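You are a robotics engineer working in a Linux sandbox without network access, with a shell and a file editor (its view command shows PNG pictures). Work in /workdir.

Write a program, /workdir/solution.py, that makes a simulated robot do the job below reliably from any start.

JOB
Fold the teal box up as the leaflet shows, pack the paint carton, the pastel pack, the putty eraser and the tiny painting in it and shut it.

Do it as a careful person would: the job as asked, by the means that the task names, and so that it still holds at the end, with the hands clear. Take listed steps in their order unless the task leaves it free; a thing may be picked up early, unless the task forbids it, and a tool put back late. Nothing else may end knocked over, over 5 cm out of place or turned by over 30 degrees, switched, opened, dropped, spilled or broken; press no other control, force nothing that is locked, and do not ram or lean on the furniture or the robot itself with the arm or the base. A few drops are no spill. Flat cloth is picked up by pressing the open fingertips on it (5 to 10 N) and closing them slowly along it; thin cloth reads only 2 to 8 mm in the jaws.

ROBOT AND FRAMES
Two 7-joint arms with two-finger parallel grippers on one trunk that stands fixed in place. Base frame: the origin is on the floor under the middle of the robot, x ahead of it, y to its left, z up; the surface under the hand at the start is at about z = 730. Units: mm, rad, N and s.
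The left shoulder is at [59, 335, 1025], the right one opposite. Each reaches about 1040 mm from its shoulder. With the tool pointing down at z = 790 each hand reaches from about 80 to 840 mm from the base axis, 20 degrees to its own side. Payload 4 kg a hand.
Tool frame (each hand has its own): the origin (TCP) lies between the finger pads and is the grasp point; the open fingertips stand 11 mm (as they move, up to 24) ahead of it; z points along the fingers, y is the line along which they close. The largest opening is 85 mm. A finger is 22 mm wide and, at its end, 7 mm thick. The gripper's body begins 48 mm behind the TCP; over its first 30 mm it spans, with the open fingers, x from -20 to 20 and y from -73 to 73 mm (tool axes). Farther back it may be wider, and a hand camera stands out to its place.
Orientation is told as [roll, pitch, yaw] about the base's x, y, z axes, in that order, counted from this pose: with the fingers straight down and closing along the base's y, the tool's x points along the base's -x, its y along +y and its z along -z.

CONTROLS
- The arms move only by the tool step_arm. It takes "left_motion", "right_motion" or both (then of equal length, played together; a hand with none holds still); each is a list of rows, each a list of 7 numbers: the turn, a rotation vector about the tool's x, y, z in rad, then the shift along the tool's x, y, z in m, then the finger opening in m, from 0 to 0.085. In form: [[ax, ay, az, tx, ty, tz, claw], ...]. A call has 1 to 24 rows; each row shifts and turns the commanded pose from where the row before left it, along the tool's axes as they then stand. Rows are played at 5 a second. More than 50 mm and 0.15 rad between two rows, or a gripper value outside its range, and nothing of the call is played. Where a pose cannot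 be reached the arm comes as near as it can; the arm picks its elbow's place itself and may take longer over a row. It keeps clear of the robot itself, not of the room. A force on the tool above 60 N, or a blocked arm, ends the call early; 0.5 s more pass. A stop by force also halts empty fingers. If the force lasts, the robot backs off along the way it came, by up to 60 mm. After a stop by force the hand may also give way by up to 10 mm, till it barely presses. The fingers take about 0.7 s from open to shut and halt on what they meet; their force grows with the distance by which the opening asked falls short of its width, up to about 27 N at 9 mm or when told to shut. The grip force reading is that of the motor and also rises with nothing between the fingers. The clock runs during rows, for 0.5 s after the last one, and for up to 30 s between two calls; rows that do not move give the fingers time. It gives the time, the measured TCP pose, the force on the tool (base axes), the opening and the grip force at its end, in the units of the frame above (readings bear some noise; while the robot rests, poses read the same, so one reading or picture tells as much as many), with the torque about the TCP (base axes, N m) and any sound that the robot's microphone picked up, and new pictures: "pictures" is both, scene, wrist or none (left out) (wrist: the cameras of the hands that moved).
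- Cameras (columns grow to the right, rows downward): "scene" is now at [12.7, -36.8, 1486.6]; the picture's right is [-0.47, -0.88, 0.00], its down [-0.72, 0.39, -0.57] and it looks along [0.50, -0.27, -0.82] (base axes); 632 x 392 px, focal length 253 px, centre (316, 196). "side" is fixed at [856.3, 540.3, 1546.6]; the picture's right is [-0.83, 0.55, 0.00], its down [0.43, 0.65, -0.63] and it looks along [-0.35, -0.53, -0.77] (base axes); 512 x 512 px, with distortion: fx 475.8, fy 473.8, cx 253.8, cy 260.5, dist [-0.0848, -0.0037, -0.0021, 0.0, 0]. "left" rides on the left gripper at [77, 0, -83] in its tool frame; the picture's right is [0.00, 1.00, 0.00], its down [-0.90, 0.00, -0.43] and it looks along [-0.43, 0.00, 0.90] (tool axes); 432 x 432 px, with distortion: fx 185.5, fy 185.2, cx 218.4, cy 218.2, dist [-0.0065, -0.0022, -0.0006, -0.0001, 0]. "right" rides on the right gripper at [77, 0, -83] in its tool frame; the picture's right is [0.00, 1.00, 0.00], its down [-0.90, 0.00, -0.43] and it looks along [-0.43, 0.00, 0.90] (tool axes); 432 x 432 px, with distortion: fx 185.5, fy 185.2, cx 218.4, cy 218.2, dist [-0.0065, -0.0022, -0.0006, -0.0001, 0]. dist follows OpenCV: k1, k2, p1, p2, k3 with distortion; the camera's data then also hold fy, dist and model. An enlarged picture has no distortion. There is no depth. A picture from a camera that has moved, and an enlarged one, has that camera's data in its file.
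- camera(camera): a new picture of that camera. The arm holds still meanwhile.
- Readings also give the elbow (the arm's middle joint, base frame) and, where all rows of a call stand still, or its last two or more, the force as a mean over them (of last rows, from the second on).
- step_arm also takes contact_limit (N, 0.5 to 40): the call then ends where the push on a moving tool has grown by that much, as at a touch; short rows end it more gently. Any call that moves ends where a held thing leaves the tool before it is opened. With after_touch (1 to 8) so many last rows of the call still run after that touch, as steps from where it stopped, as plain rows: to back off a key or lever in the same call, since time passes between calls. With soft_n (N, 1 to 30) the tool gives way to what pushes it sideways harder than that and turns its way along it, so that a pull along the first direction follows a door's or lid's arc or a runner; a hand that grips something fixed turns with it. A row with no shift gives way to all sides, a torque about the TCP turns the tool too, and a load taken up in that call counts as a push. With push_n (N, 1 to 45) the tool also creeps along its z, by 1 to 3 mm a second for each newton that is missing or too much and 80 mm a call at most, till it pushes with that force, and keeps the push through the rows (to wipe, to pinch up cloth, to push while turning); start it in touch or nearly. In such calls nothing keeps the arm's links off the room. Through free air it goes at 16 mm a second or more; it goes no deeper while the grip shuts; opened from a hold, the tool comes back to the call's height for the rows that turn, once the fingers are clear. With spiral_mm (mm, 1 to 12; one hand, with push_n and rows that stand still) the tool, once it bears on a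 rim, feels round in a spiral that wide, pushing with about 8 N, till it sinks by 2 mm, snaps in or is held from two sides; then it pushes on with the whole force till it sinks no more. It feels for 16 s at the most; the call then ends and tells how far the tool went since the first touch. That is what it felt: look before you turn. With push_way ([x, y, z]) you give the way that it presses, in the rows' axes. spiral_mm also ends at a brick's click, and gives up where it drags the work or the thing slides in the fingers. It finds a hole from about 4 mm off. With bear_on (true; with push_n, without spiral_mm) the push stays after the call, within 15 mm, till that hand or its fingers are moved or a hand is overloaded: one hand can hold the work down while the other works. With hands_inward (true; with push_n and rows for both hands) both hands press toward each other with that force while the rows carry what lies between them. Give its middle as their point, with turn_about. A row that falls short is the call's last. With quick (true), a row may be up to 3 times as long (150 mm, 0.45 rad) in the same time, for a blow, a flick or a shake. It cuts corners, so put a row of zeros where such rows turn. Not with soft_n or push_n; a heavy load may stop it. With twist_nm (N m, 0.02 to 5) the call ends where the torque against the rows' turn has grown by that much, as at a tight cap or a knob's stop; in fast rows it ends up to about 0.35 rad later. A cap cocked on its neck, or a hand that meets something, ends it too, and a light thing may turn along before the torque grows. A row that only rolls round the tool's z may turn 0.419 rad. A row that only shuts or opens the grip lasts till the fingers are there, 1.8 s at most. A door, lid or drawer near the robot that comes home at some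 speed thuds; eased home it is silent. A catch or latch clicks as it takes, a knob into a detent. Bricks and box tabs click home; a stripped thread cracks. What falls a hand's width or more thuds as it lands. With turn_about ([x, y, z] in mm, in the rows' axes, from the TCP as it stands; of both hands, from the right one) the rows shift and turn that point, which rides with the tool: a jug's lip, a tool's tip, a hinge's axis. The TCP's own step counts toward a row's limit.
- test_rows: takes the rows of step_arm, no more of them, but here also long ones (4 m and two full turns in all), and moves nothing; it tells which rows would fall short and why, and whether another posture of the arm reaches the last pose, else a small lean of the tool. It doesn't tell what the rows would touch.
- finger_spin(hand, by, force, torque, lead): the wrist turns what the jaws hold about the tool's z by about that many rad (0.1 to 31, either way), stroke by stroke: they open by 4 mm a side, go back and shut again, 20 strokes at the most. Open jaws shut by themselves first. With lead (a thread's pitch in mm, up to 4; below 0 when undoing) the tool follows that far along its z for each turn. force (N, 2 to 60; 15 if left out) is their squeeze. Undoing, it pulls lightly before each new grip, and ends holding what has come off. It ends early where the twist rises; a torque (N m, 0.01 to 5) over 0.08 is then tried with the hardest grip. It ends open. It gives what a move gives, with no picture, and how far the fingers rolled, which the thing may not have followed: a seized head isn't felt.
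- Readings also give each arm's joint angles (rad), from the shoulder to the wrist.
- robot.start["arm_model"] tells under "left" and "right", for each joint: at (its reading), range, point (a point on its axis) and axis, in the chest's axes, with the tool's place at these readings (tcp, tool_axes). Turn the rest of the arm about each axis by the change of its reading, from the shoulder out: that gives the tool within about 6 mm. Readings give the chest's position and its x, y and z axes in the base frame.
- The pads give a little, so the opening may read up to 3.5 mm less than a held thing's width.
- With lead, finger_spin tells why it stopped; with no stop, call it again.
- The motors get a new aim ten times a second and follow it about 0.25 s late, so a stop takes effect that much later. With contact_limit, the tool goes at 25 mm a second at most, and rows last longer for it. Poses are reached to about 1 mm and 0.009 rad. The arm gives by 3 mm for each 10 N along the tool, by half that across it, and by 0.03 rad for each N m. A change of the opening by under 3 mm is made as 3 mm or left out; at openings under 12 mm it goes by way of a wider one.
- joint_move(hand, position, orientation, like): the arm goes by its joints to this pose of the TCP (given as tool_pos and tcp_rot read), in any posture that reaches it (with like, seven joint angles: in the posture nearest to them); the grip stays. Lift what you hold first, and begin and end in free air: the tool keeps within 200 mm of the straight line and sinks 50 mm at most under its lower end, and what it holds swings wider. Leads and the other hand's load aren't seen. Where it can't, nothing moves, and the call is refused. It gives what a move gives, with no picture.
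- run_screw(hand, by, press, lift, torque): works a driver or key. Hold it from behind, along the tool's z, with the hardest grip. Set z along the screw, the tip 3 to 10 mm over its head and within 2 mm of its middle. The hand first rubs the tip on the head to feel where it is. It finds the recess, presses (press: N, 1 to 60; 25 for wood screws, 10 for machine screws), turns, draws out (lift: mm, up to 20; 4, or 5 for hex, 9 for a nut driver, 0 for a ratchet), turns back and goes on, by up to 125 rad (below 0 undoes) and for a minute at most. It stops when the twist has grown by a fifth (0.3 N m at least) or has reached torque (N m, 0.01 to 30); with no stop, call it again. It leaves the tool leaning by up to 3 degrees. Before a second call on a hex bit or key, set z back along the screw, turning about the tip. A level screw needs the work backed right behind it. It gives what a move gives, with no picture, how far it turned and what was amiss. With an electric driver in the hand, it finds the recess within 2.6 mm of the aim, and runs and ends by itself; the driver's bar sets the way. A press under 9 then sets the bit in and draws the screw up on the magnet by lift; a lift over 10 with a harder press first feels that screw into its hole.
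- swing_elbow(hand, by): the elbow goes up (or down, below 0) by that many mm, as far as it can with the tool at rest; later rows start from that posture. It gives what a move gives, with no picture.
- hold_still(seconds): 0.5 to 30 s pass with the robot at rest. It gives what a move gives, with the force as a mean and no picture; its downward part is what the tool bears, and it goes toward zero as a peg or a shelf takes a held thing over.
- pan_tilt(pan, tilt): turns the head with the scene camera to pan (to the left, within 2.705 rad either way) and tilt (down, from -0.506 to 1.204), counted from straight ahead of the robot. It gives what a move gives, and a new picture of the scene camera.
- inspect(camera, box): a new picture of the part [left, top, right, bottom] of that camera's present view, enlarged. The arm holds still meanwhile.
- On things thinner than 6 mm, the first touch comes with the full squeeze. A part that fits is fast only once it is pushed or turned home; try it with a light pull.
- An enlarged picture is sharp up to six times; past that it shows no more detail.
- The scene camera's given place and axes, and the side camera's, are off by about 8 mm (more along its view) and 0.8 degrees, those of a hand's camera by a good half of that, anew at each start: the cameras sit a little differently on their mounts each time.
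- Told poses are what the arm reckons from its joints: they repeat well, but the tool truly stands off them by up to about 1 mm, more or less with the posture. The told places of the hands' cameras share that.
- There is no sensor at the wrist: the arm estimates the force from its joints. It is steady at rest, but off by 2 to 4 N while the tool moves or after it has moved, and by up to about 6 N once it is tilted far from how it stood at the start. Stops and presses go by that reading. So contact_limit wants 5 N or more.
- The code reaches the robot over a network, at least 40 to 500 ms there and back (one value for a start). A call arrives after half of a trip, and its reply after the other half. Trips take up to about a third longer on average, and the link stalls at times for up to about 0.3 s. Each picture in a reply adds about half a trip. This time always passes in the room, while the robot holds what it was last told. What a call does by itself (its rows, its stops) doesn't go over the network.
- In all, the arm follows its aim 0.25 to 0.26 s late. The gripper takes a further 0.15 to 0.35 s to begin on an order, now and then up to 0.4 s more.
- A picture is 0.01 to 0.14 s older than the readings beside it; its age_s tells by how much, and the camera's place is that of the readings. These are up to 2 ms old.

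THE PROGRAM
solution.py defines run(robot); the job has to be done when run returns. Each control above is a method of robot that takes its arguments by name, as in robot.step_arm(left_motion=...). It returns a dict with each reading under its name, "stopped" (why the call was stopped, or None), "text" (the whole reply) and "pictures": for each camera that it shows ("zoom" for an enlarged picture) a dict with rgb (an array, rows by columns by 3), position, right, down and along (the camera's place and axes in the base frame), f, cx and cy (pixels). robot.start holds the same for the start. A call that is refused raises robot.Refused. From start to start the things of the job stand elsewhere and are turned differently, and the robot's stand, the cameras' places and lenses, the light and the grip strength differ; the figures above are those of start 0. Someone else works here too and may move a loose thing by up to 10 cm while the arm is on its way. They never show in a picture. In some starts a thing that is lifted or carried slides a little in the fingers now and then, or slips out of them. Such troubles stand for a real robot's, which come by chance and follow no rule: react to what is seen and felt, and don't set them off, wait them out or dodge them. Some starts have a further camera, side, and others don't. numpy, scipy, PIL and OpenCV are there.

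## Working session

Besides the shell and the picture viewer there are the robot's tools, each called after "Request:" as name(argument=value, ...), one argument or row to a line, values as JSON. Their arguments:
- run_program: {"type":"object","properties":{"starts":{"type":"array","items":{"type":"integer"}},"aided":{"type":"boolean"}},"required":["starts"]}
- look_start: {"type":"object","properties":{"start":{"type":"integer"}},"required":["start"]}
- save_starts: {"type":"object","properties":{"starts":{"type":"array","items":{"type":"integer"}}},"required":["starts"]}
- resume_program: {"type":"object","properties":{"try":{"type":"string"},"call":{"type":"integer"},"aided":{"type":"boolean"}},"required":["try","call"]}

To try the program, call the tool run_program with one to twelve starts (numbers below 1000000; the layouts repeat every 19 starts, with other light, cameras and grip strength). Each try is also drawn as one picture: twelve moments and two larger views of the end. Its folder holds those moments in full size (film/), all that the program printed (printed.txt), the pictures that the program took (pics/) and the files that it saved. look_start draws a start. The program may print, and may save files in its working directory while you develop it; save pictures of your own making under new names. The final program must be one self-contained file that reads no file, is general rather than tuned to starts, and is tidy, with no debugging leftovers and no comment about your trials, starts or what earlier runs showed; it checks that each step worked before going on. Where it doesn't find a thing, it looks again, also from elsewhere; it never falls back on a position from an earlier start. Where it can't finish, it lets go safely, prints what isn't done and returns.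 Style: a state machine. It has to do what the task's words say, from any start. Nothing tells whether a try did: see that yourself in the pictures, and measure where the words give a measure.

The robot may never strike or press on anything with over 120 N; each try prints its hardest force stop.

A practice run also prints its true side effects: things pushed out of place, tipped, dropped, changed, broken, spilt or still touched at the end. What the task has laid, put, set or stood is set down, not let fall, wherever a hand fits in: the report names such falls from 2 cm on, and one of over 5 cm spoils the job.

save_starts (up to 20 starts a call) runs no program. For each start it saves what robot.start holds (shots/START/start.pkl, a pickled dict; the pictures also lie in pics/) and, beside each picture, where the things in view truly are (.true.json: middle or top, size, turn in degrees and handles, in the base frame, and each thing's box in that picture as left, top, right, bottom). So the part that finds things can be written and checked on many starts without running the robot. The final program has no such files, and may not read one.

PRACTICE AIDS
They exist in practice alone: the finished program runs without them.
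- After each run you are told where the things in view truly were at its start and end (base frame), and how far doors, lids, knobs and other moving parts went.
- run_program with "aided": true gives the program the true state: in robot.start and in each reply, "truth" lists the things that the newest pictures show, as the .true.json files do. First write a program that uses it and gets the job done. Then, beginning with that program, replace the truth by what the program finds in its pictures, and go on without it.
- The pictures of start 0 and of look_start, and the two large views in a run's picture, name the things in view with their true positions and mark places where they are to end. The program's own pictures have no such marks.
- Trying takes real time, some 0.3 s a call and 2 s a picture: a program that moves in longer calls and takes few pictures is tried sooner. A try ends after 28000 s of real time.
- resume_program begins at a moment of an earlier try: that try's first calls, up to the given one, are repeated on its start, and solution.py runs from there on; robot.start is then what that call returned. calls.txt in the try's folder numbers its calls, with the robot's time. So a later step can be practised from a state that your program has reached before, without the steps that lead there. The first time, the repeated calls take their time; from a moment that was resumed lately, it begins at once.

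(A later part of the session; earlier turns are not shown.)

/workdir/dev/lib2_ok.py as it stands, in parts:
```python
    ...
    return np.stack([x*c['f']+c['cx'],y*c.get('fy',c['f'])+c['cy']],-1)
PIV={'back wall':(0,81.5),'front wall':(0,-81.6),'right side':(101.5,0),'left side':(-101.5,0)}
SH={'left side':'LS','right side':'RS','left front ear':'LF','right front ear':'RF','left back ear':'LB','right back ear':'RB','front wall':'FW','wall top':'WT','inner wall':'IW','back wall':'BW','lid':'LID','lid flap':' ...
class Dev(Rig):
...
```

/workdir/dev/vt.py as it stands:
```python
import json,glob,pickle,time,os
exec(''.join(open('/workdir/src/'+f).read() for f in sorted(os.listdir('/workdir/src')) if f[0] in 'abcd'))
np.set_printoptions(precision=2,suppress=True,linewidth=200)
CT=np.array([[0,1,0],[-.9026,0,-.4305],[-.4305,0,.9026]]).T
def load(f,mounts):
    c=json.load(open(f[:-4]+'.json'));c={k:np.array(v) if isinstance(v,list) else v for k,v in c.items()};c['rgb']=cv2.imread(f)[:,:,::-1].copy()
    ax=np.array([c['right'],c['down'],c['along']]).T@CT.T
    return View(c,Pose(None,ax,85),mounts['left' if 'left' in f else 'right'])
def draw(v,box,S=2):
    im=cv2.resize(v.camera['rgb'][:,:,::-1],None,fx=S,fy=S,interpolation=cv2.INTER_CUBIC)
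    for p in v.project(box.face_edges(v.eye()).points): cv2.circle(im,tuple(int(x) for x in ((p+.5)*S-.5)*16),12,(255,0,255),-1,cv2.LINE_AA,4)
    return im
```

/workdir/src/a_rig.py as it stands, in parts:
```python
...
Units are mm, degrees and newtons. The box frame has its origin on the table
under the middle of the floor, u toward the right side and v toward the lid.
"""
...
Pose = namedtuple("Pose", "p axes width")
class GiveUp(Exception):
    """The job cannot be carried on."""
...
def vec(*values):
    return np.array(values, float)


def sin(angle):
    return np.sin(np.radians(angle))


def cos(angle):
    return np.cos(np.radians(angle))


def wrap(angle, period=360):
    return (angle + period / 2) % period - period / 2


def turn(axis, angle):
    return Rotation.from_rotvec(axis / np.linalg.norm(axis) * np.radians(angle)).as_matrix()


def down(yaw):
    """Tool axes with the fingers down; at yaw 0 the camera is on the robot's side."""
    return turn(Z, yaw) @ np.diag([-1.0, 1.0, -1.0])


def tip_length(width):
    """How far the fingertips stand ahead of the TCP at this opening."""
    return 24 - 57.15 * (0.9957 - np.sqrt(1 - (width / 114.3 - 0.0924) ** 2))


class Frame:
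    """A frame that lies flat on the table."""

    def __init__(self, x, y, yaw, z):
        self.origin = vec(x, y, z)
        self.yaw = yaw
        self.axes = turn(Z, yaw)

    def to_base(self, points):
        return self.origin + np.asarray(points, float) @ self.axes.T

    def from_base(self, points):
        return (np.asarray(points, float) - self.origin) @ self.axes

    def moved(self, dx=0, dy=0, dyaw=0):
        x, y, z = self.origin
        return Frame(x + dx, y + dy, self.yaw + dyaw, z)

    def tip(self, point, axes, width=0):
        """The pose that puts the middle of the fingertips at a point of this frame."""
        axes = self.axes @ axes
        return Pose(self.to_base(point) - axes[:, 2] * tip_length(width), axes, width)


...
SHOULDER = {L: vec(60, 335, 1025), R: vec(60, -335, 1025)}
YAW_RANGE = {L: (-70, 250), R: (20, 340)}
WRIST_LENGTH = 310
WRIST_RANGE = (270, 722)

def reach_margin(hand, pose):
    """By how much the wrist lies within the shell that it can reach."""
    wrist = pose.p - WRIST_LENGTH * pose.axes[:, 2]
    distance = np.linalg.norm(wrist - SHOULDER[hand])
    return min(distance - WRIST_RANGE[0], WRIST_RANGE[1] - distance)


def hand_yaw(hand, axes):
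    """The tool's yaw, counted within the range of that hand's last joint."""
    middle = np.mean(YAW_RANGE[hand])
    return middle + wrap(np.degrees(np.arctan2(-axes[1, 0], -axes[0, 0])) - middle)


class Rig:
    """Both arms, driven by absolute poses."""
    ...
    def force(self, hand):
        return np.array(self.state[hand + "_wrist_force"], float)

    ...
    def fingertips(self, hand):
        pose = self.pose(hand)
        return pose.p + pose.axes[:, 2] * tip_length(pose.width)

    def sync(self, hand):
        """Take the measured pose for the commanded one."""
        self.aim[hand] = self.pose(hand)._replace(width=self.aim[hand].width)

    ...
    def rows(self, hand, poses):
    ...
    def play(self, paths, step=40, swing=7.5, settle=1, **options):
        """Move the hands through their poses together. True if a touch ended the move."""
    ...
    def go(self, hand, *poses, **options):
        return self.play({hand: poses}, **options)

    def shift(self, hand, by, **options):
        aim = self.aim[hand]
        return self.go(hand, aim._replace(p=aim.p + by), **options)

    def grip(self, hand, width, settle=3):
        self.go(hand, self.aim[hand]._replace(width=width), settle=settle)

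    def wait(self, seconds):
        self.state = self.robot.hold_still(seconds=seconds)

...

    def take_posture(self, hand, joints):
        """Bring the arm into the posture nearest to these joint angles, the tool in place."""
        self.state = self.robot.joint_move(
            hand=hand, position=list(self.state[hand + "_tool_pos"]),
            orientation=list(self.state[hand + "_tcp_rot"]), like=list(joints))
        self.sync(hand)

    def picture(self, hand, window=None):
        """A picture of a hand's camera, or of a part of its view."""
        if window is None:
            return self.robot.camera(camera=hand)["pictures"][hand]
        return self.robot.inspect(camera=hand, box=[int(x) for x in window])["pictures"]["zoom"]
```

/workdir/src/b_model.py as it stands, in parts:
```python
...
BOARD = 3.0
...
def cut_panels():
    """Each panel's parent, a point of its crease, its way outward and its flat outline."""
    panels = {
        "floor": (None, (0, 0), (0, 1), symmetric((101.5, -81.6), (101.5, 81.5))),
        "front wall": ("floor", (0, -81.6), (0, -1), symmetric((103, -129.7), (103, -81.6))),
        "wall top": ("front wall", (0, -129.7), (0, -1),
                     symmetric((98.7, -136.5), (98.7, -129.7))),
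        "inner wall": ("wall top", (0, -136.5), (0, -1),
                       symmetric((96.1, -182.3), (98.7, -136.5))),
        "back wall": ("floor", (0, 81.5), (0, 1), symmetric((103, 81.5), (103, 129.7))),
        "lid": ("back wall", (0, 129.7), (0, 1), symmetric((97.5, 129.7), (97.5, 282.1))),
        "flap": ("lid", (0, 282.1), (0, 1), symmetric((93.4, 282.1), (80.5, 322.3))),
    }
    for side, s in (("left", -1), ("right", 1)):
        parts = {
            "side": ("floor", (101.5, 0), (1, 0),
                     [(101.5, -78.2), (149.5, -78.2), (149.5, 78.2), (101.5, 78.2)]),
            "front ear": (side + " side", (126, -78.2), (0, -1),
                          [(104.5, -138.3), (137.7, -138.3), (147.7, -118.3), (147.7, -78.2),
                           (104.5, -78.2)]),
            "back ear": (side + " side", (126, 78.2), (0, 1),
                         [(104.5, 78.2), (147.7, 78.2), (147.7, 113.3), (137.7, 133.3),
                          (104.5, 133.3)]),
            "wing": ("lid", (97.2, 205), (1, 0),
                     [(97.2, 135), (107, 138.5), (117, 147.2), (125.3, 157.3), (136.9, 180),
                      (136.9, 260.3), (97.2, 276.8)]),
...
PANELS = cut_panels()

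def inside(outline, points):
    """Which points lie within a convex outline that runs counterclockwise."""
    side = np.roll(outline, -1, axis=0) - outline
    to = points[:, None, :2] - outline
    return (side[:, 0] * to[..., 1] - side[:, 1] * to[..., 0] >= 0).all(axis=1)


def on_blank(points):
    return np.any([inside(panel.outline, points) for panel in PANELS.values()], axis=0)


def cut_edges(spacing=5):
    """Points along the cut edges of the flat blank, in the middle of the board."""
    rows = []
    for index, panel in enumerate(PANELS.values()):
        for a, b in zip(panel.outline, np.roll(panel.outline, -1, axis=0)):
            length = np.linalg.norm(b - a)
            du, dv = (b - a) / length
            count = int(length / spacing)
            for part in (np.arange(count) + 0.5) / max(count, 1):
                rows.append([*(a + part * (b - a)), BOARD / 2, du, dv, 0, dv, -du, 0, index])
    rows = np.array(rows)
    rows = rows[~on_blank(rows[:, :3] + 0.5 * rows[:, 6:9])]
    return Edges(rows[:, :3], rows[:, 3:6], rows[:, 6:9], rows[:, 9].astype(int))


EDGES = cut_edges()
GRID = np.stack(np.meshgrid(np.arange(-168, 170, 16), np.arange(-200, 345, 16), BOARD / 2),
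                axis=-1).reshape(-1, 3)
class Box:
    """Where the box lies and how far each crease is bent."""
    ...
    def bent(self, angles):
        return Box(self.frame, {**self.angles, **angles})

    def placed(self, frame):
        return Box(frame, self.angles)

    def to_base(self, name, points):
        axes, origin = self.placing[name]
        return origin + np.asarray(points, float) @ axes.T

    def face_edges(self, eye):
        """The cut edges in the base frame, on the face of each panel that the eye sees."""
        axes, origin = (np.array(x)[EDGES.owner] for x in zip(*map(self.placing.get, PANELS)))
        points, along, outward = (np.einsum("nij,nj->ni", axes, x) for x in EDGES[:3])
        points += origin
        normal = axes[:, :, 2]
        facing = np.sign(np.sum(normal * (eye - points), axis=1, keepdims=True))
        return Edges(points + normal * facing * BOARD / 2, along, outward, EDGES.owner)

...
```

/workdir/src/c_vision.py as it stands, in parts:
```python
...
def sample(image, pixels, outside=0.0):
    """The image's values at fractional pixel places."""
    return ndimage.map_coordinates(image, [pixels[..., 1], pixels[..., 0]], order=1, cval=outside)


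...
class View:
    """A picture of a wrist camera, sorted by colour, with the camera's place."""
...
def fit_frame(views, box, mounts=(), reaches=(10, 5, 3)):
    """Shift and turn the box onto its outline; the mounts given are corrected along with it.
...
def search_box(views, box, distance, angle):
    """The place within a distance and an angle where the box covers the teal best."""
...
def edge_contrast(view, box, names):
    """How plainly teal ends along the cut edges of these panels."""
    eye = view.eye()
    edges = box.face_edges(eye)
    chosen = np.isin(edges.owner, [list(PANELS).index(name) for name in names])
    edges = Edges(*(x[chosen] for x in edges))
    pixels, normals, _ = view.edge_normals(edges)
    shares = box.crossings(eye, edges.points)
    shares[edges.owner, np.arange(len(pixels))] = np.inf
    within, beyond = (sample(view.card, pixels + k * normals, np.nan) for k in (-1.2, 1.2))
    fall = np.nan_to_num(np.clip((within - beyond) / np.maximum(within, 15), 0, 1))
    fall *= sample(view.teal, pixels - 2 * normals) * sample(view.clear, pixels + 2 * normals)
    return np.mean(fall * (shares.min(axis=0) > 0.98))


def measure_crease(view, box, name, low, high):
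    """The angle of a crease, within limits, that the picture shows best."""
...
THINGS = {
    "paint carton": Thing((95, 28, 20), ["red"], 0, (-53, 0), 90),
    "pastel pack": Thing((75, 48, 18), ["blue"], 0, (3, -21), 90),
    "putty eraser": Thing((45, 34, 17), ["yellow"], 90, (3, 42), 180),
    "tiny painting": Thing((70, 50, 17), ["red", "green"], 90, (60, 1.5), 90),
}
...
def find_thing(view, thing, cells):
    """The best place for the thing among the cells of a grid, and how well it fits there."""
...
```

```bash
cd /workdir; python3 - <<'E'
import re
s=open('src/a_rig.py').read()
s=s.replace('WRIST_RANGE = (270, 722)','WRIST_RANGE = (258, 722)')
s=s.replace('''def hand_yaw(hand, axes):''','''def leaned(hand, pose, axis=None, limit=25):
    """The pose, leaned about its fingertips as little as brings it within reach.

    Without an axis it leans toward the shoulder or away from it.
    """
    length = tip_length(pose.width)
    tip = pose.p + length * pose.axes[:, 2]
    axis = np.cross(Z, tip - SHOULDER[hand]) if axis is None else axis
    best = pose
    for lean in sorted(range(-limit, limit + 1), key=abs):
        axes = turn(axis, lean) @ pose.axes
        option = Pose(tip - length * axes[:, 2], axes, pose.width)
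        if reach_margin(hand, option) > reach_margin(hand, best):
            best = option
        if reach_margin(hand, best) >= 0:
            break
    return best


def hand_yaw(hand, axes):''')
s=s.replace('''class Frame:
    """A frame''','''FINGERS = np.array([(x, y * (7 if z > -7 else 12), z)
                    for x in (-11, 11) for y in (-1, 1) for z in np.arange(-40, 0.1, 0.5)])
FINGERTIPS = FINGERS[FINGERS[:, 2] == 0]
HAND_OUTLINE = np.array([(-52, -45, 0), (-52, 45, 0), (-20, -70, 0), (-20, 70, 0), (20, -70, 0),
                         (20, 70, 0), (95, -30, 0), (95, 30, 0)])


def lead(axes, way):
    """How far the shut fingertips stand out from their middle in a direction."""
    return (FINGERTIPS @ axes.T @ way).max()


class Frame:
    """A frame''')
s=s.replace('''    def take_posture(self, hand, joints):
        """Bring the arm into the posture nearest to these joint angles, the tool in place."""
        self.state = self.robot.joint_move(
            hand=hand, position=list(self.state[hand + "_tool_pos"]),
            orientation=list(self.state[hand + "_tcp_rot"]), like=list(joints))
        self.sync(hand)
''','''    def take_posture(self, hand, pose, joints):
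        """Go to a pose in free air, in the posture nearest to these joint angles."""
        angles = Rotation.from_matrix(pose.axes @ down(0).T).as_euler("xyz")
        self.state = self.robot.joint_move(hand=hand, position=pose.p.tolist(),
                                           orientation=angles.tolist(), like=list(joints))
        self.sync(hand)
''')
open('src/a_rig.py','w').write(s)

s=open('src/b_model.py').read()
s=s.replace('''def cut_edges(spacing=5):
    """Points along the cut edges of the flat blank, in the middle of the board."""''','''def panel_edges(spacing=5):
    """Points along the edges of the flat panels, in the middle of the board."""''')
s=s.replace('''    rows = rows[~on_blank(rows[:, :3] + 0.5 * rows[:, 6:9])]
''','')
s=s.replace('EDGES = cut_edges()\n','EDGES = panel_edges()\nCUT = ~on_blank(EDGES.points + 0.5 * EDGES.outward)\n')
s=s.replace('"""The cut edges in the base frame','"""The edges in the base frame')
s=s.replace('''def inside(outline, points):''','''def span(name):
    """How far a panel reaches out from its crease."""
    panel = PANELS[name]
    return ((panel.outline - panel.hinge[:2]) @ panel.out[:2]).max()


def inside(outline, points):''')
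open('src/b_model.py','w').write(s)
s=open('src/c_vision.py').read()
s=s.replace('''    chosen = np.isin(edges.owner, [list(PANELS).index(name) for name in names])''','''    chosen = CUT & np.isin(edges.owner, [list(PANELS).index(name) for name in names])''')
open('src/c_vision.py','w').write(s)
E
cat > src/d_room.py <<'E'


# ---------------------------------------------------------------- the room on the table

CELL = 5
CELLS = np.stack(np.meshgrid(np.arange(100.0, 1000, CELL), np.arange(-720, 680, CELL), 0,
                             indexing="ij"), axis=-1)[:, :, 0]
BLANK = np.vstack([EDGES.points[CUT][::3], GRID[on_blank(GRID)][::2]])
BLANK_MIDDLE = vec(0, 70, 0)

# Where the fingertips and the hands pass while they fold, in the box frame.
FINGER_ROOM = np.array([*((u, v, 0) for u in (-175, 175) for v in range(-130, 240, 20)),
                        *((u, v, 0) for u in range(-20, 70, 20) for v in (-215, 360))])
HAND_ROOM = np.array([*((u, v, 0) for u in (-200, 200) for v in range(-120, 60, 20)),
                      *((u, v, 0) for u in (-185, 185) for v in range(170, 260, 20)),
                      *((u, v, 0) for u in range(-90, 140, 20) for v in (-270, 420))])

# Pairs of points on opposite edges of the blank, each with its way outward.
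EDGE_PAIRS = [((vec(0, 322.3, 0), Y), (vec(0, -182.3, 0), -Y)),
              *(((vec(149.5, v, 0), X), (vec(-149.5, v, 0), -X)) for v in (60, -60)),
              ((vec(136.9, 220, 0), X), (vec(-136.9, 220, 0), -X))]
Contact = namedtuple("Contact", "point out axes")


def distance_from(frame, size, points):
    """How far points lie outside the footprint of a thing."""
    return np.max(np.abs(frame.from_base(points)[..., :2]) - np.array(size[:2]) / 2, axis=-1)


def contact_pose(hand, frame, contact, gap, height):
    """The pose that holds the shut fingertips at a gap from an edge of the blank."""
    axes = frame.axes.T @ leaned(hand, frame.tip(contact.point, contact.axes)).axes
    return frame.tip(contact.point + contact.out * (lead(axes, -contact.out) + gap)
                     + Z * (lead(axes, -Z) + height), axes)


class Room:
    """How far each place on the table is from what stands in the way."""

    def __init__(self, views, box, things):
        cells = CELLS + Z * box.frame.origin[2]
        bare = np.max([view.at(view.wood, cells) for view in views], axis=0) > 0.6
        blank = on_blank(box.frame.from_base(cells.reshape(-1, 3))).reshape(bare.shape)
        free = ndimage.binary_closing(ndimage.binary_opening(bare, iterations=2) | blank,
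                                      iterations=2)
        self.edge = CELLS[int(np.median(free.argmax(axis=0)[free.any(axis=0)])), 0, 0]
        free |= (CELLS[..., 0] > 150) & (CELLS[..., 0] < self.edge + 20)
        low = np.zeros_like(free)
        for name, frame in things.items():
            low |= distance_from(frame, THINGS[name].size, cells) < 25
        tall = ndimage.binary_opening(~free & ~low, iterations=2)
        self.from_any, self.from_tall = (
            CELL * (ndimage.distance_transform_edt(~x) - ndimage.distance_transform_edt(x))
            for x in (~free, tall))

    @staticmethod
    def crowding(distances, points, wanted):
        """By how much the nearest of the points lacks the wanted distance."""
        cells = (points - CELLS[0, 0])[..., 1::-1] / CELL
        return max(0, wanted - sample(distances, cells).min())

    def hand_crowding(self, pose, wanted):
        return self.crowding(self.from_tall, pose.p + HAND_OUTLINE @ pose.axes.T, wanted)

    def work_place(self, height):
        """The place for the blank with the most room for folding, within both arms' reach."""
        def cost(frame):
            x, y, _ = frame.origin
            near_wing = reach_margin(L, frame.tip((-150, 205, 0), down(0)))
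            extremes = [(L, frame.tip((-150, 205, 0), turn(X, 25) @ down(0))),
                        (L, frame.tip((163, 0, 0), down(90))),
                        (R, frame.tip((131, -100, 0), down(90))),
                        (R, frame.tip((35, 215, 0), turn(X, 40) @ down(90)))]
            reach = [reach_margin(*extreme) for extreme in extremes]
            reach[0] = max(reach[0], near_wing)
            return (self.crowding(self.from_any, frame.to_base(np.vstack([BLANK, FINGER_ROOM])), 15)
                    + self.crowding(self.from_tall, frame.to_base(HAND_ROOM), 15)
                    + 3 * max(0, -min(reach)) + 0.1 * max(0, -near_wing)
                    + 2 * max(0, self.edge + 115 - x) + 0.05 * max(0, self.edge + 170 - x)
                    + 0.03 * np.hypot(x - 475, y - 70) + 0.3 * abs(frame.yaw))

        return min((Frame(x, y, yaw, height) for x in range(360, 600, 10)
                    for y in range(-20, 220, 10) for yaw in (-10, 0, 10)), key=cost)

    def way(self, start, goal):
        """Frames from one place of the blank to another, curving round what is in the way."""
        first, last = start.to_base(BLANK_MIDDLE), goal.to_base(BLANK_MIDDLE)

        def frames(bulge):
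            for part in np.linspace(0, 1, 17):
                yaw = start.yaw + part * wrap(goal.yaw - start.yaw)
                middle = first + part * (last - first) + 4 * part * (1 - part) * bulge
                x, y, z = middle - turn(Z, yaw) @ BLANK_MIDDLE
                yield Frame(x, y, yaw, z)

        def cost(bulge):
            return np.linalg.norm(bulge) / 5 + sum(
                self.crowding(self.from_any, frame.to_base(BLANK), 20)
                + max(0, self.edge + 70 - frame.to_base(BLANK_MIDDLE)[0])
                for frame in frames(bulge))

        steps = range(-120, 121, 20)
        return list(frames(min((vec(x, y, 0) for x in steps for y in steps), key=cost)))

    def troubles(self, hand, contact, frames):
        """For each frame, by how much a hand at this contact lacks room or reach."""
        low, high = YAW_RANGE[hand]
        first = hand_yaw(hand, frames[0].axes @ contact.axes)
        for frame in frames:
            pose = contact_pose(hand, frame, contact, 10, 0)
            yaw = first + frame.yaw - frames[0].yaw
            yield max(self.crowding(self.from_any, pose.p[None], 16), self.hand_crowding(pose, 0),
                      -10 * reach_margin(hand, pose), 10 * (low - yaw), 10 * (yaw - high))

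    def best_hold(self, frames):
        """The contacts of both hands that take the blank farthest, and the frames they serve."""
        holds = []
        for pair in EDGE_PAIRS:
            for left, right in (pair, pair[::-1]):
                trouble = [max(0, 10 * (60 - (frame.axes @ (left[0] - right[0]))[1]))
                           for frame in frames]
                contacts = {}
                for hand, edge in ((L, left), (R, right)):
                    options = [Contact(*edge, down(yaw)) for yaw in (90, 180, 0, 270)]
                    troubles = [list(self.troubles(hand, x, frames)) for x in options]
                    best = np.argmin(np.sum(troubles, axis=1))
                    contacts[hand], trouble = options[best], np.maximum(trouble, troubles[best])
                holds.append((contacts, np.maximum.accumulate(trouble)))
        for tolerance in (1, 10, 25):
            contacts, trouble = max(holds, key=lambda hold: np.sum(hold[1] < tolerance))
            if trouble[4] < tolerance:
                return contacts, frames[:np.sum(trouble < tolerance)]
        raise GiveUp("there is no room to take hold of the blank")

    def best_grasp(self, name, things):
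        """Tool axes and a point in the thing's frame, clear of the other things and the room."""
        thing, frame = THINGS[name], things[name]
        length, width = thing.size[:2][::1 if thing.grip_yaw == 0 else -1]
        fingers = np.array([(x, side * (width / 2 + y), 0)
                            for x in (-11, 11) for y in (8, 20) for side in (-1, 1)])

        def cost(grasp):
            point, axes = grasp
            pose = frame.tip(point, axes, width)
            gaps = [distance_from(other, THINGS[key].size, pose.p + fingers @ pose.axes.T).min()
                    for key, other in things.items() if key != name]
            yaw = hand_yaw(R, pose.axes)
            return (3 * max(0, 5 - min(gaps, default=5)) + self.hand_crowding(pose, 15)
                    + 0.2 * np.linalg.norm(point) + 10 * max(0, abs(yaw - 180) - 155)
                    + 0.02 * abs(yaw - 135))

        axes = [down(thing.grip_yaw + yaw) for yaw in (0, 180)]
        offsets = [x for x in range(-24, 25, 6) if abs(x) <= length / 2 - 20]
        return min(((x * a[:, 0], a) for a in axes for x in offsets), key=cost)
E
cat > src/e_folder.py <<'E'


# ---------------------------------------------------------------- handling the card

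FROM_FRONT = turn(X, 25) @ down(90)
FROM_BACK = turn(X, -35) @ down(90)


def ray(angle):
    """A direction across the box, as (v, z): 0 points to the lid and 90 up."""
    return vec(cos(angle), sin(angle))


def on_inner_wall(wall, top, inner, distance):
    """A point (v, z) on the outer face of the inner wall, for the angles of its three creases."""
    angles = 180 - np.cumsum([wall, top, inner])
    return (vec(-81.6, BOARD / 2) + 48.1 * ray(angles[0]) + 6.8 * ray(angles[1])
            + distance * ray(angles[2]) + BOARD / 2 * ray(angles[2] + 90))


def on_lid(wall, lid, distance):
    """A point (v, z) on the outer face of the lid, for the angles of its two creases."""
    return (vec(81.5, BOARD / 2) + 48.2 * ray(wall) + distance * ray(wall + lid)
            + BOARD / 2 * ray(wall + lid - 90))


class Folder:
    """The moves that hold, slide and bend the box, wherever it was last seen."""

    def __init__(self, rig, eyes):
        self.rig = rig
        self.eyes = eyes

    @property
    def frame(self):
        return self.eyes.box.frame

    def at(self, point, axes, width=0):
        return self.frame.tip(point, axes, width)

    def jaws(self, u, first, second, yaw):
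        """The pose with the pads' ends at two points (v, z), the one with less v first."""
        dv, dz = second - first
        axes = turn(X, np.degrees(np.arctan2(dz, dv))) @ down(yaw)
        return self.at((u, *(first + second) / 2), axes, np.hypot(dv, dz))

    def within_reach(self, hand, point, axes, limit=25):
        """The tool axes, leaned along the box if the point cannot be reached otherwise."""
        pose = leaned(hand, self.at(point, axes), self.frame.axes[:, 0], limit)
        return self.frame.axes.T @ pose.axes

    def travel(self, hand, pose, height=130):
        self.rig.travel(hand, pose, self.frame.origin[2] + height)

    def tip_height(self, hand):
        return self.rig.fingertips(hand)[2] - self.frame.origin[2]

    def follow(self, hand, path, corrections=2, **options):
        """Go along a path and make up at its end for what the arm gives under load."""
        self.rig.go(hand, *path, settle=2, **options)
        for _ in range(corrections):
            self.rig.shift(hand, np.clip(path[-1].p - self.rig.pose(hand).p, -5, 5), settle=2)

    def bear_down(self, hand, force, by=0, seconds=1.4):
        way = (self.rig.aim[hand].axes.T @ -Z).tolist()
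        self.rig.shift(hand, by, settle=round(5 * seconds), push_n=force, push_way=way,
                       bear_on=True)

    def hold(self, hand, point, axes, width, force, bias=(0, 0)):
        """Press a flat panel on the table, braced with a side force against the other hand."""
        axes = self.within_reach(hand, (*point, 0), axes, 20)
        self.travel(hand, self.at((*point, BOARD + 2 + lead(axes, -Z)), axes, width))
        free = self.rig.force(hand)
        self.bear_down(hand, force)
        drag = self.rig.force(hand) - free + self.frame.axes @ (*bias, 0)
        self.bear_down(hand, force, drag * (0.5, 0.5, 0), 0.4)

    def release(self, hand):
        """Ease a pressing hand off and raise it."""
        self.rig.sync(hand)
        self.rig.shift(hand, Z * (0.5 * max(0, self.rig.force(hand)[2]) + 2), step=5, settle=0)
        self.rig.shift(hand, 30 * Z)

    def slide(self, contacts, frames):
        """Take the flat blank between the hands by two opposite edges and slide it along."""
        def poses(stages):
            return {hand: [contact_pose(hand, frame, contact, gap, height)
                           for frame, gap, height in stages] for hand, contact in contacts.items()}

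        start, end = frames[0], frames[-1]
        for hand, path in poses([(start, 10, 110)]).items():
            self.travel(hand, path[0], 180)
        self.rig.play(poses([(start, 10, 10)]))
        self.rig.play(poses([(start, 10, 1), (start, -2, 1)]), step=5, settle=2)
        self.rig.play(poses([(frame, -2, 1) for frame in frames[1:]]), step=10, settle=2)
        self.rig.play(poses([(end, 8, 1), (end, 8, 110)]))

    def lift(self, hand, name, axes, angle):
        """Raise a flat panel by the friction of a fingertip that pushes against its edge."""
        rig, out, length = self.rig, PANELS[name].out, span(name)
        crease = PANELS[name].hinge * (1, 1, 0) + out * lead(axes, -out)

        def at(distance, height):
            return self.at(crease + out * distance + Z * height, axes)

        self.travel(hand, at(length + 6, lead(axes, -Z) + 5))
        rig.shift(hand, -9 * Z, settle=0, contact_limit=5)
        level, free, way = self.tip_height(hand), rig.force(hand), self.frame.axes @ out
        level = max(level, lead(axes, -Z) - 1)
        rig.go(hand, at(length - 4, level), step=5)
        for _ in range(8):
            push, risen = (rig.force(hand) - free) @ way, max(0, self.tip_height(hand) - level)
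            if push > 13 and risen < 0.7:
                break
            rig.shift(hand, -way * np.clip((14 - push) / 2, 0, 4) - Z * risen)
        start = rig.aim[hand]
        radius = length - (rig.pose(hand).p - start.p) @ way
        rig.go(hand, *(start._replace(p=start.p + radius * (way * (cos(a) - 1) + Z * sin(a)))
                       for a in np.linspace(0, angle, 13)[1:]), step=5)
        top = length * sin(angle) + 8
        rig.go(hand, at(length * cos(angle) + 8, top), at(length + 6, top), step=10)

    def sweep(self, name, axes, first, last):
        """Poses in which the shut fingers stand against the back of a panel as it turns."""
        panel, length = PANELS[name], span(name)
        fingers = FINGERS @ axes.T
        poses = []
        for angle in np.linspace(first, last, int(abs(last - first) / 8) + 2):
            overlap = np.interp(angle, [90, 140], [18, 13])
            edge = length * sin(angle) - BOARD / 2 * cos(angle)
            height = edge - overlap * (1 if angle < 90 else sin(angle))
            height = max(height, 1.5 + lead(axes, -Z))
            near = fingers[fingers[:, 2] + height <= max(edge, 2) + 0.5]
            distance = np.max(((height + near[:, 2]) * cos(angle) + BOARD / 2) / sin(angle)
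                              - near @ panel.out)
            poses.append(self.at(panel.hinge + panel.out * distance + Z * height, axes))
        return poses

    def bend(self, hand, name, axes, first, last, seconds):
        """Push a raised panel on to an angle and keep it there while the crease sets."""
        panel = PANELS[name]
        outside = panel.hinge + panel.out * (span(name) + 6 + lead(axes, -panel.out))
        path = self.sweep(name, axes, first, last)
        if first < 30:
            path.insert(0, self.at(outside + Z * (1.5 + lead(axes, -Z)), axes))
        self.travel(hand, path[0], 100)
        self.follow(hand, path, step=8)
        self.rig.wait(seconds)
        self.rig.go(hand, *self.sweep(name, axes, last, min(75, last - 20)), step=10)
        self.rig.shift(hand, 50 * Z)

    def swing_ear(self, hand, name, axes, last):
        """Sweep an ear of a standing side inward and keep it there while the crease sets."""
        side, end = PANELS[PANELS[name].parent], PANELS[name]
        crease = side.hinge * (1, 0, 0) + end.hinge * (0, 1, 0) + 14 * Z
        fingers = FINGERS[FINGERS[:, 2] > -34] @ axes.T

        def at(angle, gap=0):
            along = end.out * cos(angle) - side.out * sin(angle)
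            behind = end.out * sin(angle) + side.out * cos(angle)
            depth = fingers @ behind
            contact = np.average(fingers @ along, weights=np.exp((depth.min() - depth) / 1.5))
            return self.at(crease + along * (36 - contact)
                           + behind * (BOARD / 2 + gap - depth.min()), axes)

        first = min(-20, self.eyes.box.angles[name] - 10)
        self.travel(hand, at(first, 10), 100)
        self.follow(hand, [at(angle) for angle in np.linspace(first, last, 18)])
        self.rig.wait(12)
        self.rig.go(hand, *(at(angle) for angle in np.linspace(last, 70, 8)))
        self.rig.shift(hand, 60 * Z)

    def pinch(self, hand, crease, outward, axes):
        """Take a half-raised panel by its faces just above its crease, and stand it upright."""
        def at(distance, height, width):
            return self.at((0, crease + outward * distance, height), axes, width)

        self.travel(hand, at(9, 70, 70), 100)
        self.rig.go(hand, at(9, 12, 70))
        self.rig.go(hand, at(2.5, 12, 40), at(0, 12, 15), at(0, 12, 0), settle=4)
        return self.rig.width(hand) > 1.5

    def raise_front(self):
        """Draw the front wall up by the inner wall."""
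        def at(angle):
            lean = np.interp(angle, [30, 60], [0, 20])
            point = vec(-81.6, BOARD / 2) + 54.9 * ray(180 - angle) + 10.5 * ray(90 - lean)
            return self.at((0, *point), turn(X, -lean) @ down(180))

        if self.pinch(R, -136.5, -1, down(180)):
            self.rig.go(R, *(at(angle) for angle in range(5, 61, 5)), step=5)
        self.rig.grip(R, 50)
        self.rig.shift(R, 60 * Z)

    def roll_front(self):
        """Roll the inner wall over the ears between the jaws, and keep it pinched there."""
        u, across = 45, ray(30)
        path = []
        for wall, inner, width, gap in ((25, 48, 0.01, 22), (35, 48, 0.01, 14), (45, 48, 0.01, 10),
                                        (60, 52, 15, 7), (72, 62, 36, 5), (82, 72, 42, 2),
                                        (90, 82, 42, 0)):
            pad = on_inner_wall(wall, inner / 10, inner, 29) - gap * across
            path.append(self.jaws(u, pad - width * across, pad, 180))
        self.travel(R, path[0], 130)
        self.rig.go(R, *path[1:], step=6)
        path = []
        for total in range(95, 156, 10):
            outer = vec(-83.1, np.interp(total, [90, 115, 160], [43, 36, 20]))
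            inner = min(total - 10, 100)
            path.append(self.jaws(u, outer, on_inner_wall(90, total - inner, inner, 32), 180))
        self.rig.go(R, *path, step=3, swing=2.3, settle=2)
        self.rig.go(R, self.at((u, -74, 14), down(180), 18), step=3, settle=2)
        self.rig.go(R, self.at((u, -78, 14), down(180)), settle=4)

    def seat_front(self):
        """Press the wall top down while the other hand draws the tabs into their slots."""
        axes = turn(Y, -15) @ down(0)
        self.release(L)
        self.rig.go(L, self.at((-30, 50, 110), FROM_BACK))
        self.rig.go(L, self.at((-100, 0, 110), axes), self.at((-70, -77, 85), axes),
                    self.at((-60, -77, 64), axes))
        self.rig.shift(L, -14 * Z, settle=0, contact_limit=5)
        self.bear_down(L, 42, seconds=2)
        self.rig.shift(R, -7.5 * Z, step=1.5)
        self.rig.wait(12)
        self.rig.sync(R)
        self.rig.grip(R, 30)
        self.rig.shift(R, 70 * Z)
        self.bear_down(L, 42, seconds=2)
        self.rig.wait(10)
        self.release(L)

    def raise_back(self):
        """Draw the lid and the back wall up by the flap."""
        def at(angle, pull):
            lean = np.interp(angle, [30, 62], [0, 25])
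            point = vec(81.5, BOARD / 2) + (200.6 + pull) * ray(angle) + 10.5 * ray(90 + lean)
            return self.at((0, *point), turn(X, lean) @ down(0))

        if self.pinch(L, 282.1, 1, down(0)):
            self.rig.go(L, *(at(angle, min(3, angle / 5)) for angle in range(2, 63, 4)), step=12)
            self.rig.go(L, *(at(angle, 0) for angle in range(55, 29, -5)), step=12)
        self.rig.grip(L, 60)
        self.rig.shift(L, 50 * Z)

    def behind_lid(self, point):
        return self.at((0, *(point - 7 * ray(120))), turn(X, -60) @ down(0))

    def push_back(self):
        """Reach under the raised lid and push the back wall upright, close to its top."""
        crease = vec(81.5, BOARD / 2)
        self.travel(L, self.behind_lid(crease + 250 * ray(20)), 260)
        self.rig.go(L, *(self.behind_lid(crease + 180 * ray(angle))
                         for angle in (20, 30, 38, 46, 54, 62)), step=15)
        self.rig.go(L, *(self.behind_lid(on_lid(wall, 15, distance))
                         for wall, distance in ((55, 100), (65, 65), (78, 35), (90, 15))), step=10)

    def leave_back(self):
        self.rig.go(L, *map(self.behind_lid, (on_lid(65, 15, 40), vec(200, 90), vec(320, 130))),
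                    step=15)

    def lid_jaws(self, angle, distance, height):
        """One pad behind the upright back wall and the other on the lid."""
        return self.jaws(0, on_lid(90, angle, distance), vec(84, height), 0)

    def roll_lid(self):
        """Tip the lid forward between the jaws until its flap hangs over the front wall."""
        stages = ((25, 42, 38), (40, 41, 36), (50, 40, 36), (60, 40, 38), (66, 60, 40), (70, 75, 40))
        self.follow(L, [self.lid_jaws(*stage) for stage in stages], 1, step=4, swing=3)

    def tuck_flap(self):
        """Push the flap in behind the front wall and roll the lid down with it."""
        crease = vec(81.5, 49.6) + 152.4 * ray(160)
        path = []
        for angle in range(40, 101, 10):
            v, z = crease + 40 * ray(160 + angle) + BOARD / 2 * ray(70 + angle)
            path.append(self.at((0, v - 11, max(53, z - 8)), down(90)))
        self.follow(L, [self.lid_jaws(70, 75, 40)], 1)
        self.rig.go(R, self.at((0, -135, 78), down(90)))
        self.follow(R, [*path, self.at((0, -81.5, 53), down(90))], 1, step=4)
        for angle in (76, 82, 86, 90):
            self.rig.go(L, self.lid_jaws(angle, 74, 38), step=3, settle=2)
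        self.rig.go(R, self.at((0, -92, 55), down(90)), step=2)

    def press_lid(self):
        self.travel(R, self.at((0, -55, 70), down(90)), 115)
        self.rig.go(R, self.at((0, -55, 49), down(90)), step=5, settle=2)
        self.rig.wait(8)
        self.rig.shift(L, self.frame.axes @ vec(0, 20, 60))
        self.rig.shift(R, 60 * Z)
E
cat > src/f_job.py <<'E'


# ---------------------------------------------------------------- the job

TABLE_HEIGHT = 730
SURVEY_POSTURE = {L: (-0.15, 0.31, -0.54, 1.42, 0.16, 1.45, 1.18),
                  R: (0.78, 0.33, 0.86, 1.48, -0.27, 1.42, -1.5)}
FRONT_POSTURE = (0.92, 0.65, 0.6, 1.7, -0.55, 1.0, -0.04)
KEPT_SHARE = 0.645


class Eyes:
    """What the wrist cameras have made out so far."""

    def __init__(self, rig):
        self.rig = rig
        self.mounts = {L: np.zeros(6), R: np.zeros(6)}
        self.box = Box(Frame(470, 30, 0, TABLE_HEIGHT))
        self.things = {}
        self.room = None

    def view(self, hand):
        return View(self.rig.picture(hand), self.rig.pose(hand), self.mounts[hand])

    def track(self, view):
        """Update the place of the box. False if the picture does not show it plainly."""
        box, share = fit_frame([view], self.box)
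        if share < 0.6:
            other = fit_frame([view], search_box([view], self.box, 120, 30))
            box, share = max((box, share), other, key=lambda fit: fit[1])
        if share > 0.4:
            self.box = box
        return share > 0.4

    def measure(self, view, name, low, high):
        angle, _ = measure_crease(view, self.box, name, low, high)
        self.box = self.box.bent({name: angle})
        return angle

    def spot(self, views, name):
        """Look for a thing all over the table; returns how well it fits where it was found."""
        cells = CELLS + Z * self.box.frame.origin[2]
        frame, fit = max((find_thing(view, THINGS[name], cells) for view in views),
                         key=lambda found: found[1])
        if fit > 0.2:
            self.things[name] = frame
        return fit


class Job:
    """The states of the job. Each does one step, looks at the result and names the next state."""

    def __init__(self, robot):
        self.rig = Rig(robot)
        self.eyes = Eyes(self.rig)
        self.folder = Folder(self.rig, self.eyes)
        self.visits = Counter()
        self.bend_to = {}
        self.packed = []

    @property
    def angles(self):
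        return self.eyes.box.angles

    def look(self, hand, v, u=0):
        """Find the box with the camera above a point of it; look from elsewhere if that fails."""
        yaw, way = (0, 1) if hand == L else (180, -1)
        for aside, height in ((0, 235), (way * 50, 290), (way * 110, 320)):
            pose = self.folder.at((u + 57 * way, v + aside, height), down(yaw), 85)
            self.folder.travel(hand, leaned(hand, pose), 180)
            view = self.eyes.view(hand)
            if self.eyes.track(view):
                return view
        raise GiveUp("the box cannot be made out")

    def park(self, hand):
        """Take a hand out of the other one's way."""
        point, yaw = ((0, 400, 260), 0) if hand == L else ((0, -270, 200), 90)
        self.folder.travel(hand, leaned(hand, self.folder.at(point, down(yaw), 85)), 130)

    def hold(self, hand, point, width, force, bias=(0, 0)):
        """Hold the box down with one hand and look at it with the other."""
        other, axes, v = (L, FROM_FRONT, 80) if hand == R else (R, FROM_BACK, -80)
        self.look(other, point[1] + v)
        self.folder.hold(hand, point, axes, width, force, bias)
        return self.look(other, point[1] + v)

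    def let_go(self, hand):
        self.folder.release(hand)
        self.park(hand)

    def overbend(self, name, first, most):
        """How far to bend a crease: the farther, the more it sprang back the last time."""
        if name in self.bend_to and self.angles[name] > 55:
            first = self.bend_to[name] + (92 - self.angles[name]) / KEPT_SHARE
        self.bend_to[name] = min(first, most)
        return self.bend_to[name]

    def survey(self):
        """Find the blank, feel the table's height, calibrate the cameras and map the table."""
        rig, eyes = self.rig, self.eyes
        x = 470 + (0, 60, -50)[(self.visits["survey"] - 1) % 3]
        high = eyes.box.frame.origin[2] + 350

        def over(y, lean=0):
            return Pose(vec(x, y, high), turn(X, lean) @ down(90), 85)

        rig.play({h: [rig.aim[h]._replace(p=vec(*rig.aim[h].p[:2], high))] for h in (L, R)})
        for hand, y in ((L, 230), (R, -290)):
            rig.take_posture(hand, over(y), SURVEY_POSTURE[hand])
        views = []
        for left, right in ((over(420), over(-320, -10)), (over(230), over(-50))):
            rig.play({L: [left], R: [right]}, settle=2)
            views += [eyes.view(L), eyes.view(R)]
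        rig.go(R, over(-290))
        eyes.box, share = fit_frame(views, search_box(views, eyes.box, 200, 180),
                                    list(eyes.mounts.values()))
        if share < 0.5:
            return "survey"

        self.folder.travel(L, self.folder.at((0, 40, 25), down(90)), 200)
        if not rig.shift(L, -50 * Z, settle=0, contact_limit=5):
            return "survey"
        x0, y0, _ = eyes.box.frame.origin
        eyes.box = Box(Frame(x0, y0, eyes.box.frame.yaw, rig.fingertips(L)[2] - BOARD))

        middle = eyes.box.frame.to_base(BLANK_MIDDLE)
        for hand, rest, stations in ((L, 380, ((90, 200), (0, 270), (180, 310))),
                                     (R, -290, ((90, 200), (180, 310), (270, 270)))):
            for yaw, height in stations:
                pose = Pose(middle + Z * height - 65 * down(yaw)[:, 0], down(yaw), 85)
                rig.travel(hand, leaned(hand, pose), middle[2] + 310)
                views.append(eyes.view(hand))
            rig.travel(hand, over(rest), middle[2] + 310)
        eyes.box, share = fit_frame(views, eyes.box, list(eyes.mounts.values()))
        if share < 0.7:
            return "survey"
        for name in THINGS:
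            eyes.spot(views[1:4:2], name)
        eyes.room = Room(views, eyes.box, eyes.things)
        return "place"

    def place(self):
        """Slide the blank to where there is room to fold it."""
        room, frame = self.eyes.room, self.eyes.box.frame
        goal = room.work_place(frame.origin[2])
        if np.linalg.norm(goal.origin - frame.origin) < 8 and abs(wrap(goal.yaw - frame.yaw)) < 2:
            return "sides"
        contacts, frames = room.best_hold(room.way(frame, goal))
        self.folder.slide(contacts, frames)
        self.eyes.box = self.eyes.box.placed(frames[-1])
        self.rig.travel(R, Pose(vec(470, -290, frame.origin[2] + 250), down(90), 85), 0)
        middle = frames[-1].to_base(BLANK_MIDDLE)
        self.rig.travel(L, leaned(L, Pose(middle + vec(0, 65, 300), down(90), 85)), 0)
        return "place" if self.eyes.track(self.eyes.view(L)) else "survey"

    def fold_flat(self, name, first, most):
        """Fold a side or a wing up from a panel that lies flat."""
        panel, folder = PANELS[name], self.folder
        far = panel.out[0] > 0
        self.hold(R, (-55 if far else 35, panel.hinge[1]), 50, 40, 6 * panel.out[:2])
        start = panel.hinge + panel.out * (span(name) + 17)
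        axes = folder.within_reach(L, start, down(90 if far else 0))
        if self.angles[name] < 20:
            folder.lift(L, name, axes, 55)
        folder.bend(L, name, axes, max(10, self.angles[name] - 25),
                    self.overbend(name, first, most), 12)
        self.eyes.box = self.eyes.box.bent({name: 90})
        self.eyes.measure(self.look(L, panel.hinge[1] + 80), name, 0, 110)
        self.let_go(R)

    def sides(self):
        for name in ("right side", "left side"):
            if self.angles[name] < 80:
                self.fold_flat(name, 147, 155)
                return "sides"
        self.park(L)
        return "front_ears"

    def front_ears(self):
        self.hold(L, (0, 50), 85, 35)
        for side in ("right", "left"):
            name = side + " front ear"
            if self.angles[name] < 78:
                self.folder.swing_ear(R, name, down(90), self.overbend(name, 152, 165))
                self.folder.bend(R, side + " side", down(90), 55, 92, 5)
                self.eyes.box = self.eyes.box.bent({name: 86, side + " side": 88})
        view = self.look(R, -30)
        sides = [self.eyes.measure(view, side + " side", 50, 110) for side in ("right", "left")]
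        ears = [self.eyes.measure(view, side + " front ear", -30, 120) for side in ("right", "left")]
        self.let_go(L)
        return "front_wall" if min(ears) >= 78 and min(sides) >= 80 else "front_ears"

    def front_wall(self):
        folder = self.folder
        self.hold(L, (0, 50), 85, 35)
        ready = folder.at((0, -190, 130), down(180))
        folder.travel(R, ready)
        self.rig.take_posture(R, ready, FRONT_POSTURE)
        if self.angles["front wall"] < 20:
            if self.angles["inner wall"] < 25:
                folder.lift(R, "inner wall", down(180), 95)
            folder.raise_front()
        folder.roll_front()
        folder.seat_front()
        self.park(L)
        self.eyes.box = self.eyes.box.bent({"front wall": 90, "wall top": 90, "inner wall": 90})
        self.eyes.measure(self.look(R, -30), "front wall", 0, 95)
        if self.angles["front wall"] < 80:
            return "front_wall"
        self.park(R)
        return "back_ears"

    def back_ears(self):
        self.hold(R, (0, -25), 85, 35)
        names = ["right back ear", "left back ear"]
        for name in names:
            if self.angles[name] < 75:
                axes = self.folder.within_reach(L, (-130, 115, 14), down(0))
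                self.folder.swing_ear(L, name, axes, self.overbend(name, 152, 165))
                self.eyes.box = self.eyes.box.bent({name: 87})
        view = self.look(L, 55)
        ears = [self.eyes.measure(view, name, -30, 120) for name in names]
        self.let_go(R)
        return "wings" if min(ears) >= 75 else "back_ears"

    def wings(self):
        for name in ("right wing", "left wing"):
            if self.angles[name] < 86:
                self.fold_flat(name, 158, 168)
                return "wings"
        return "flap"

    def flap(self):
        self.hold(R, (0, 215), 70, 40, (0, 6))
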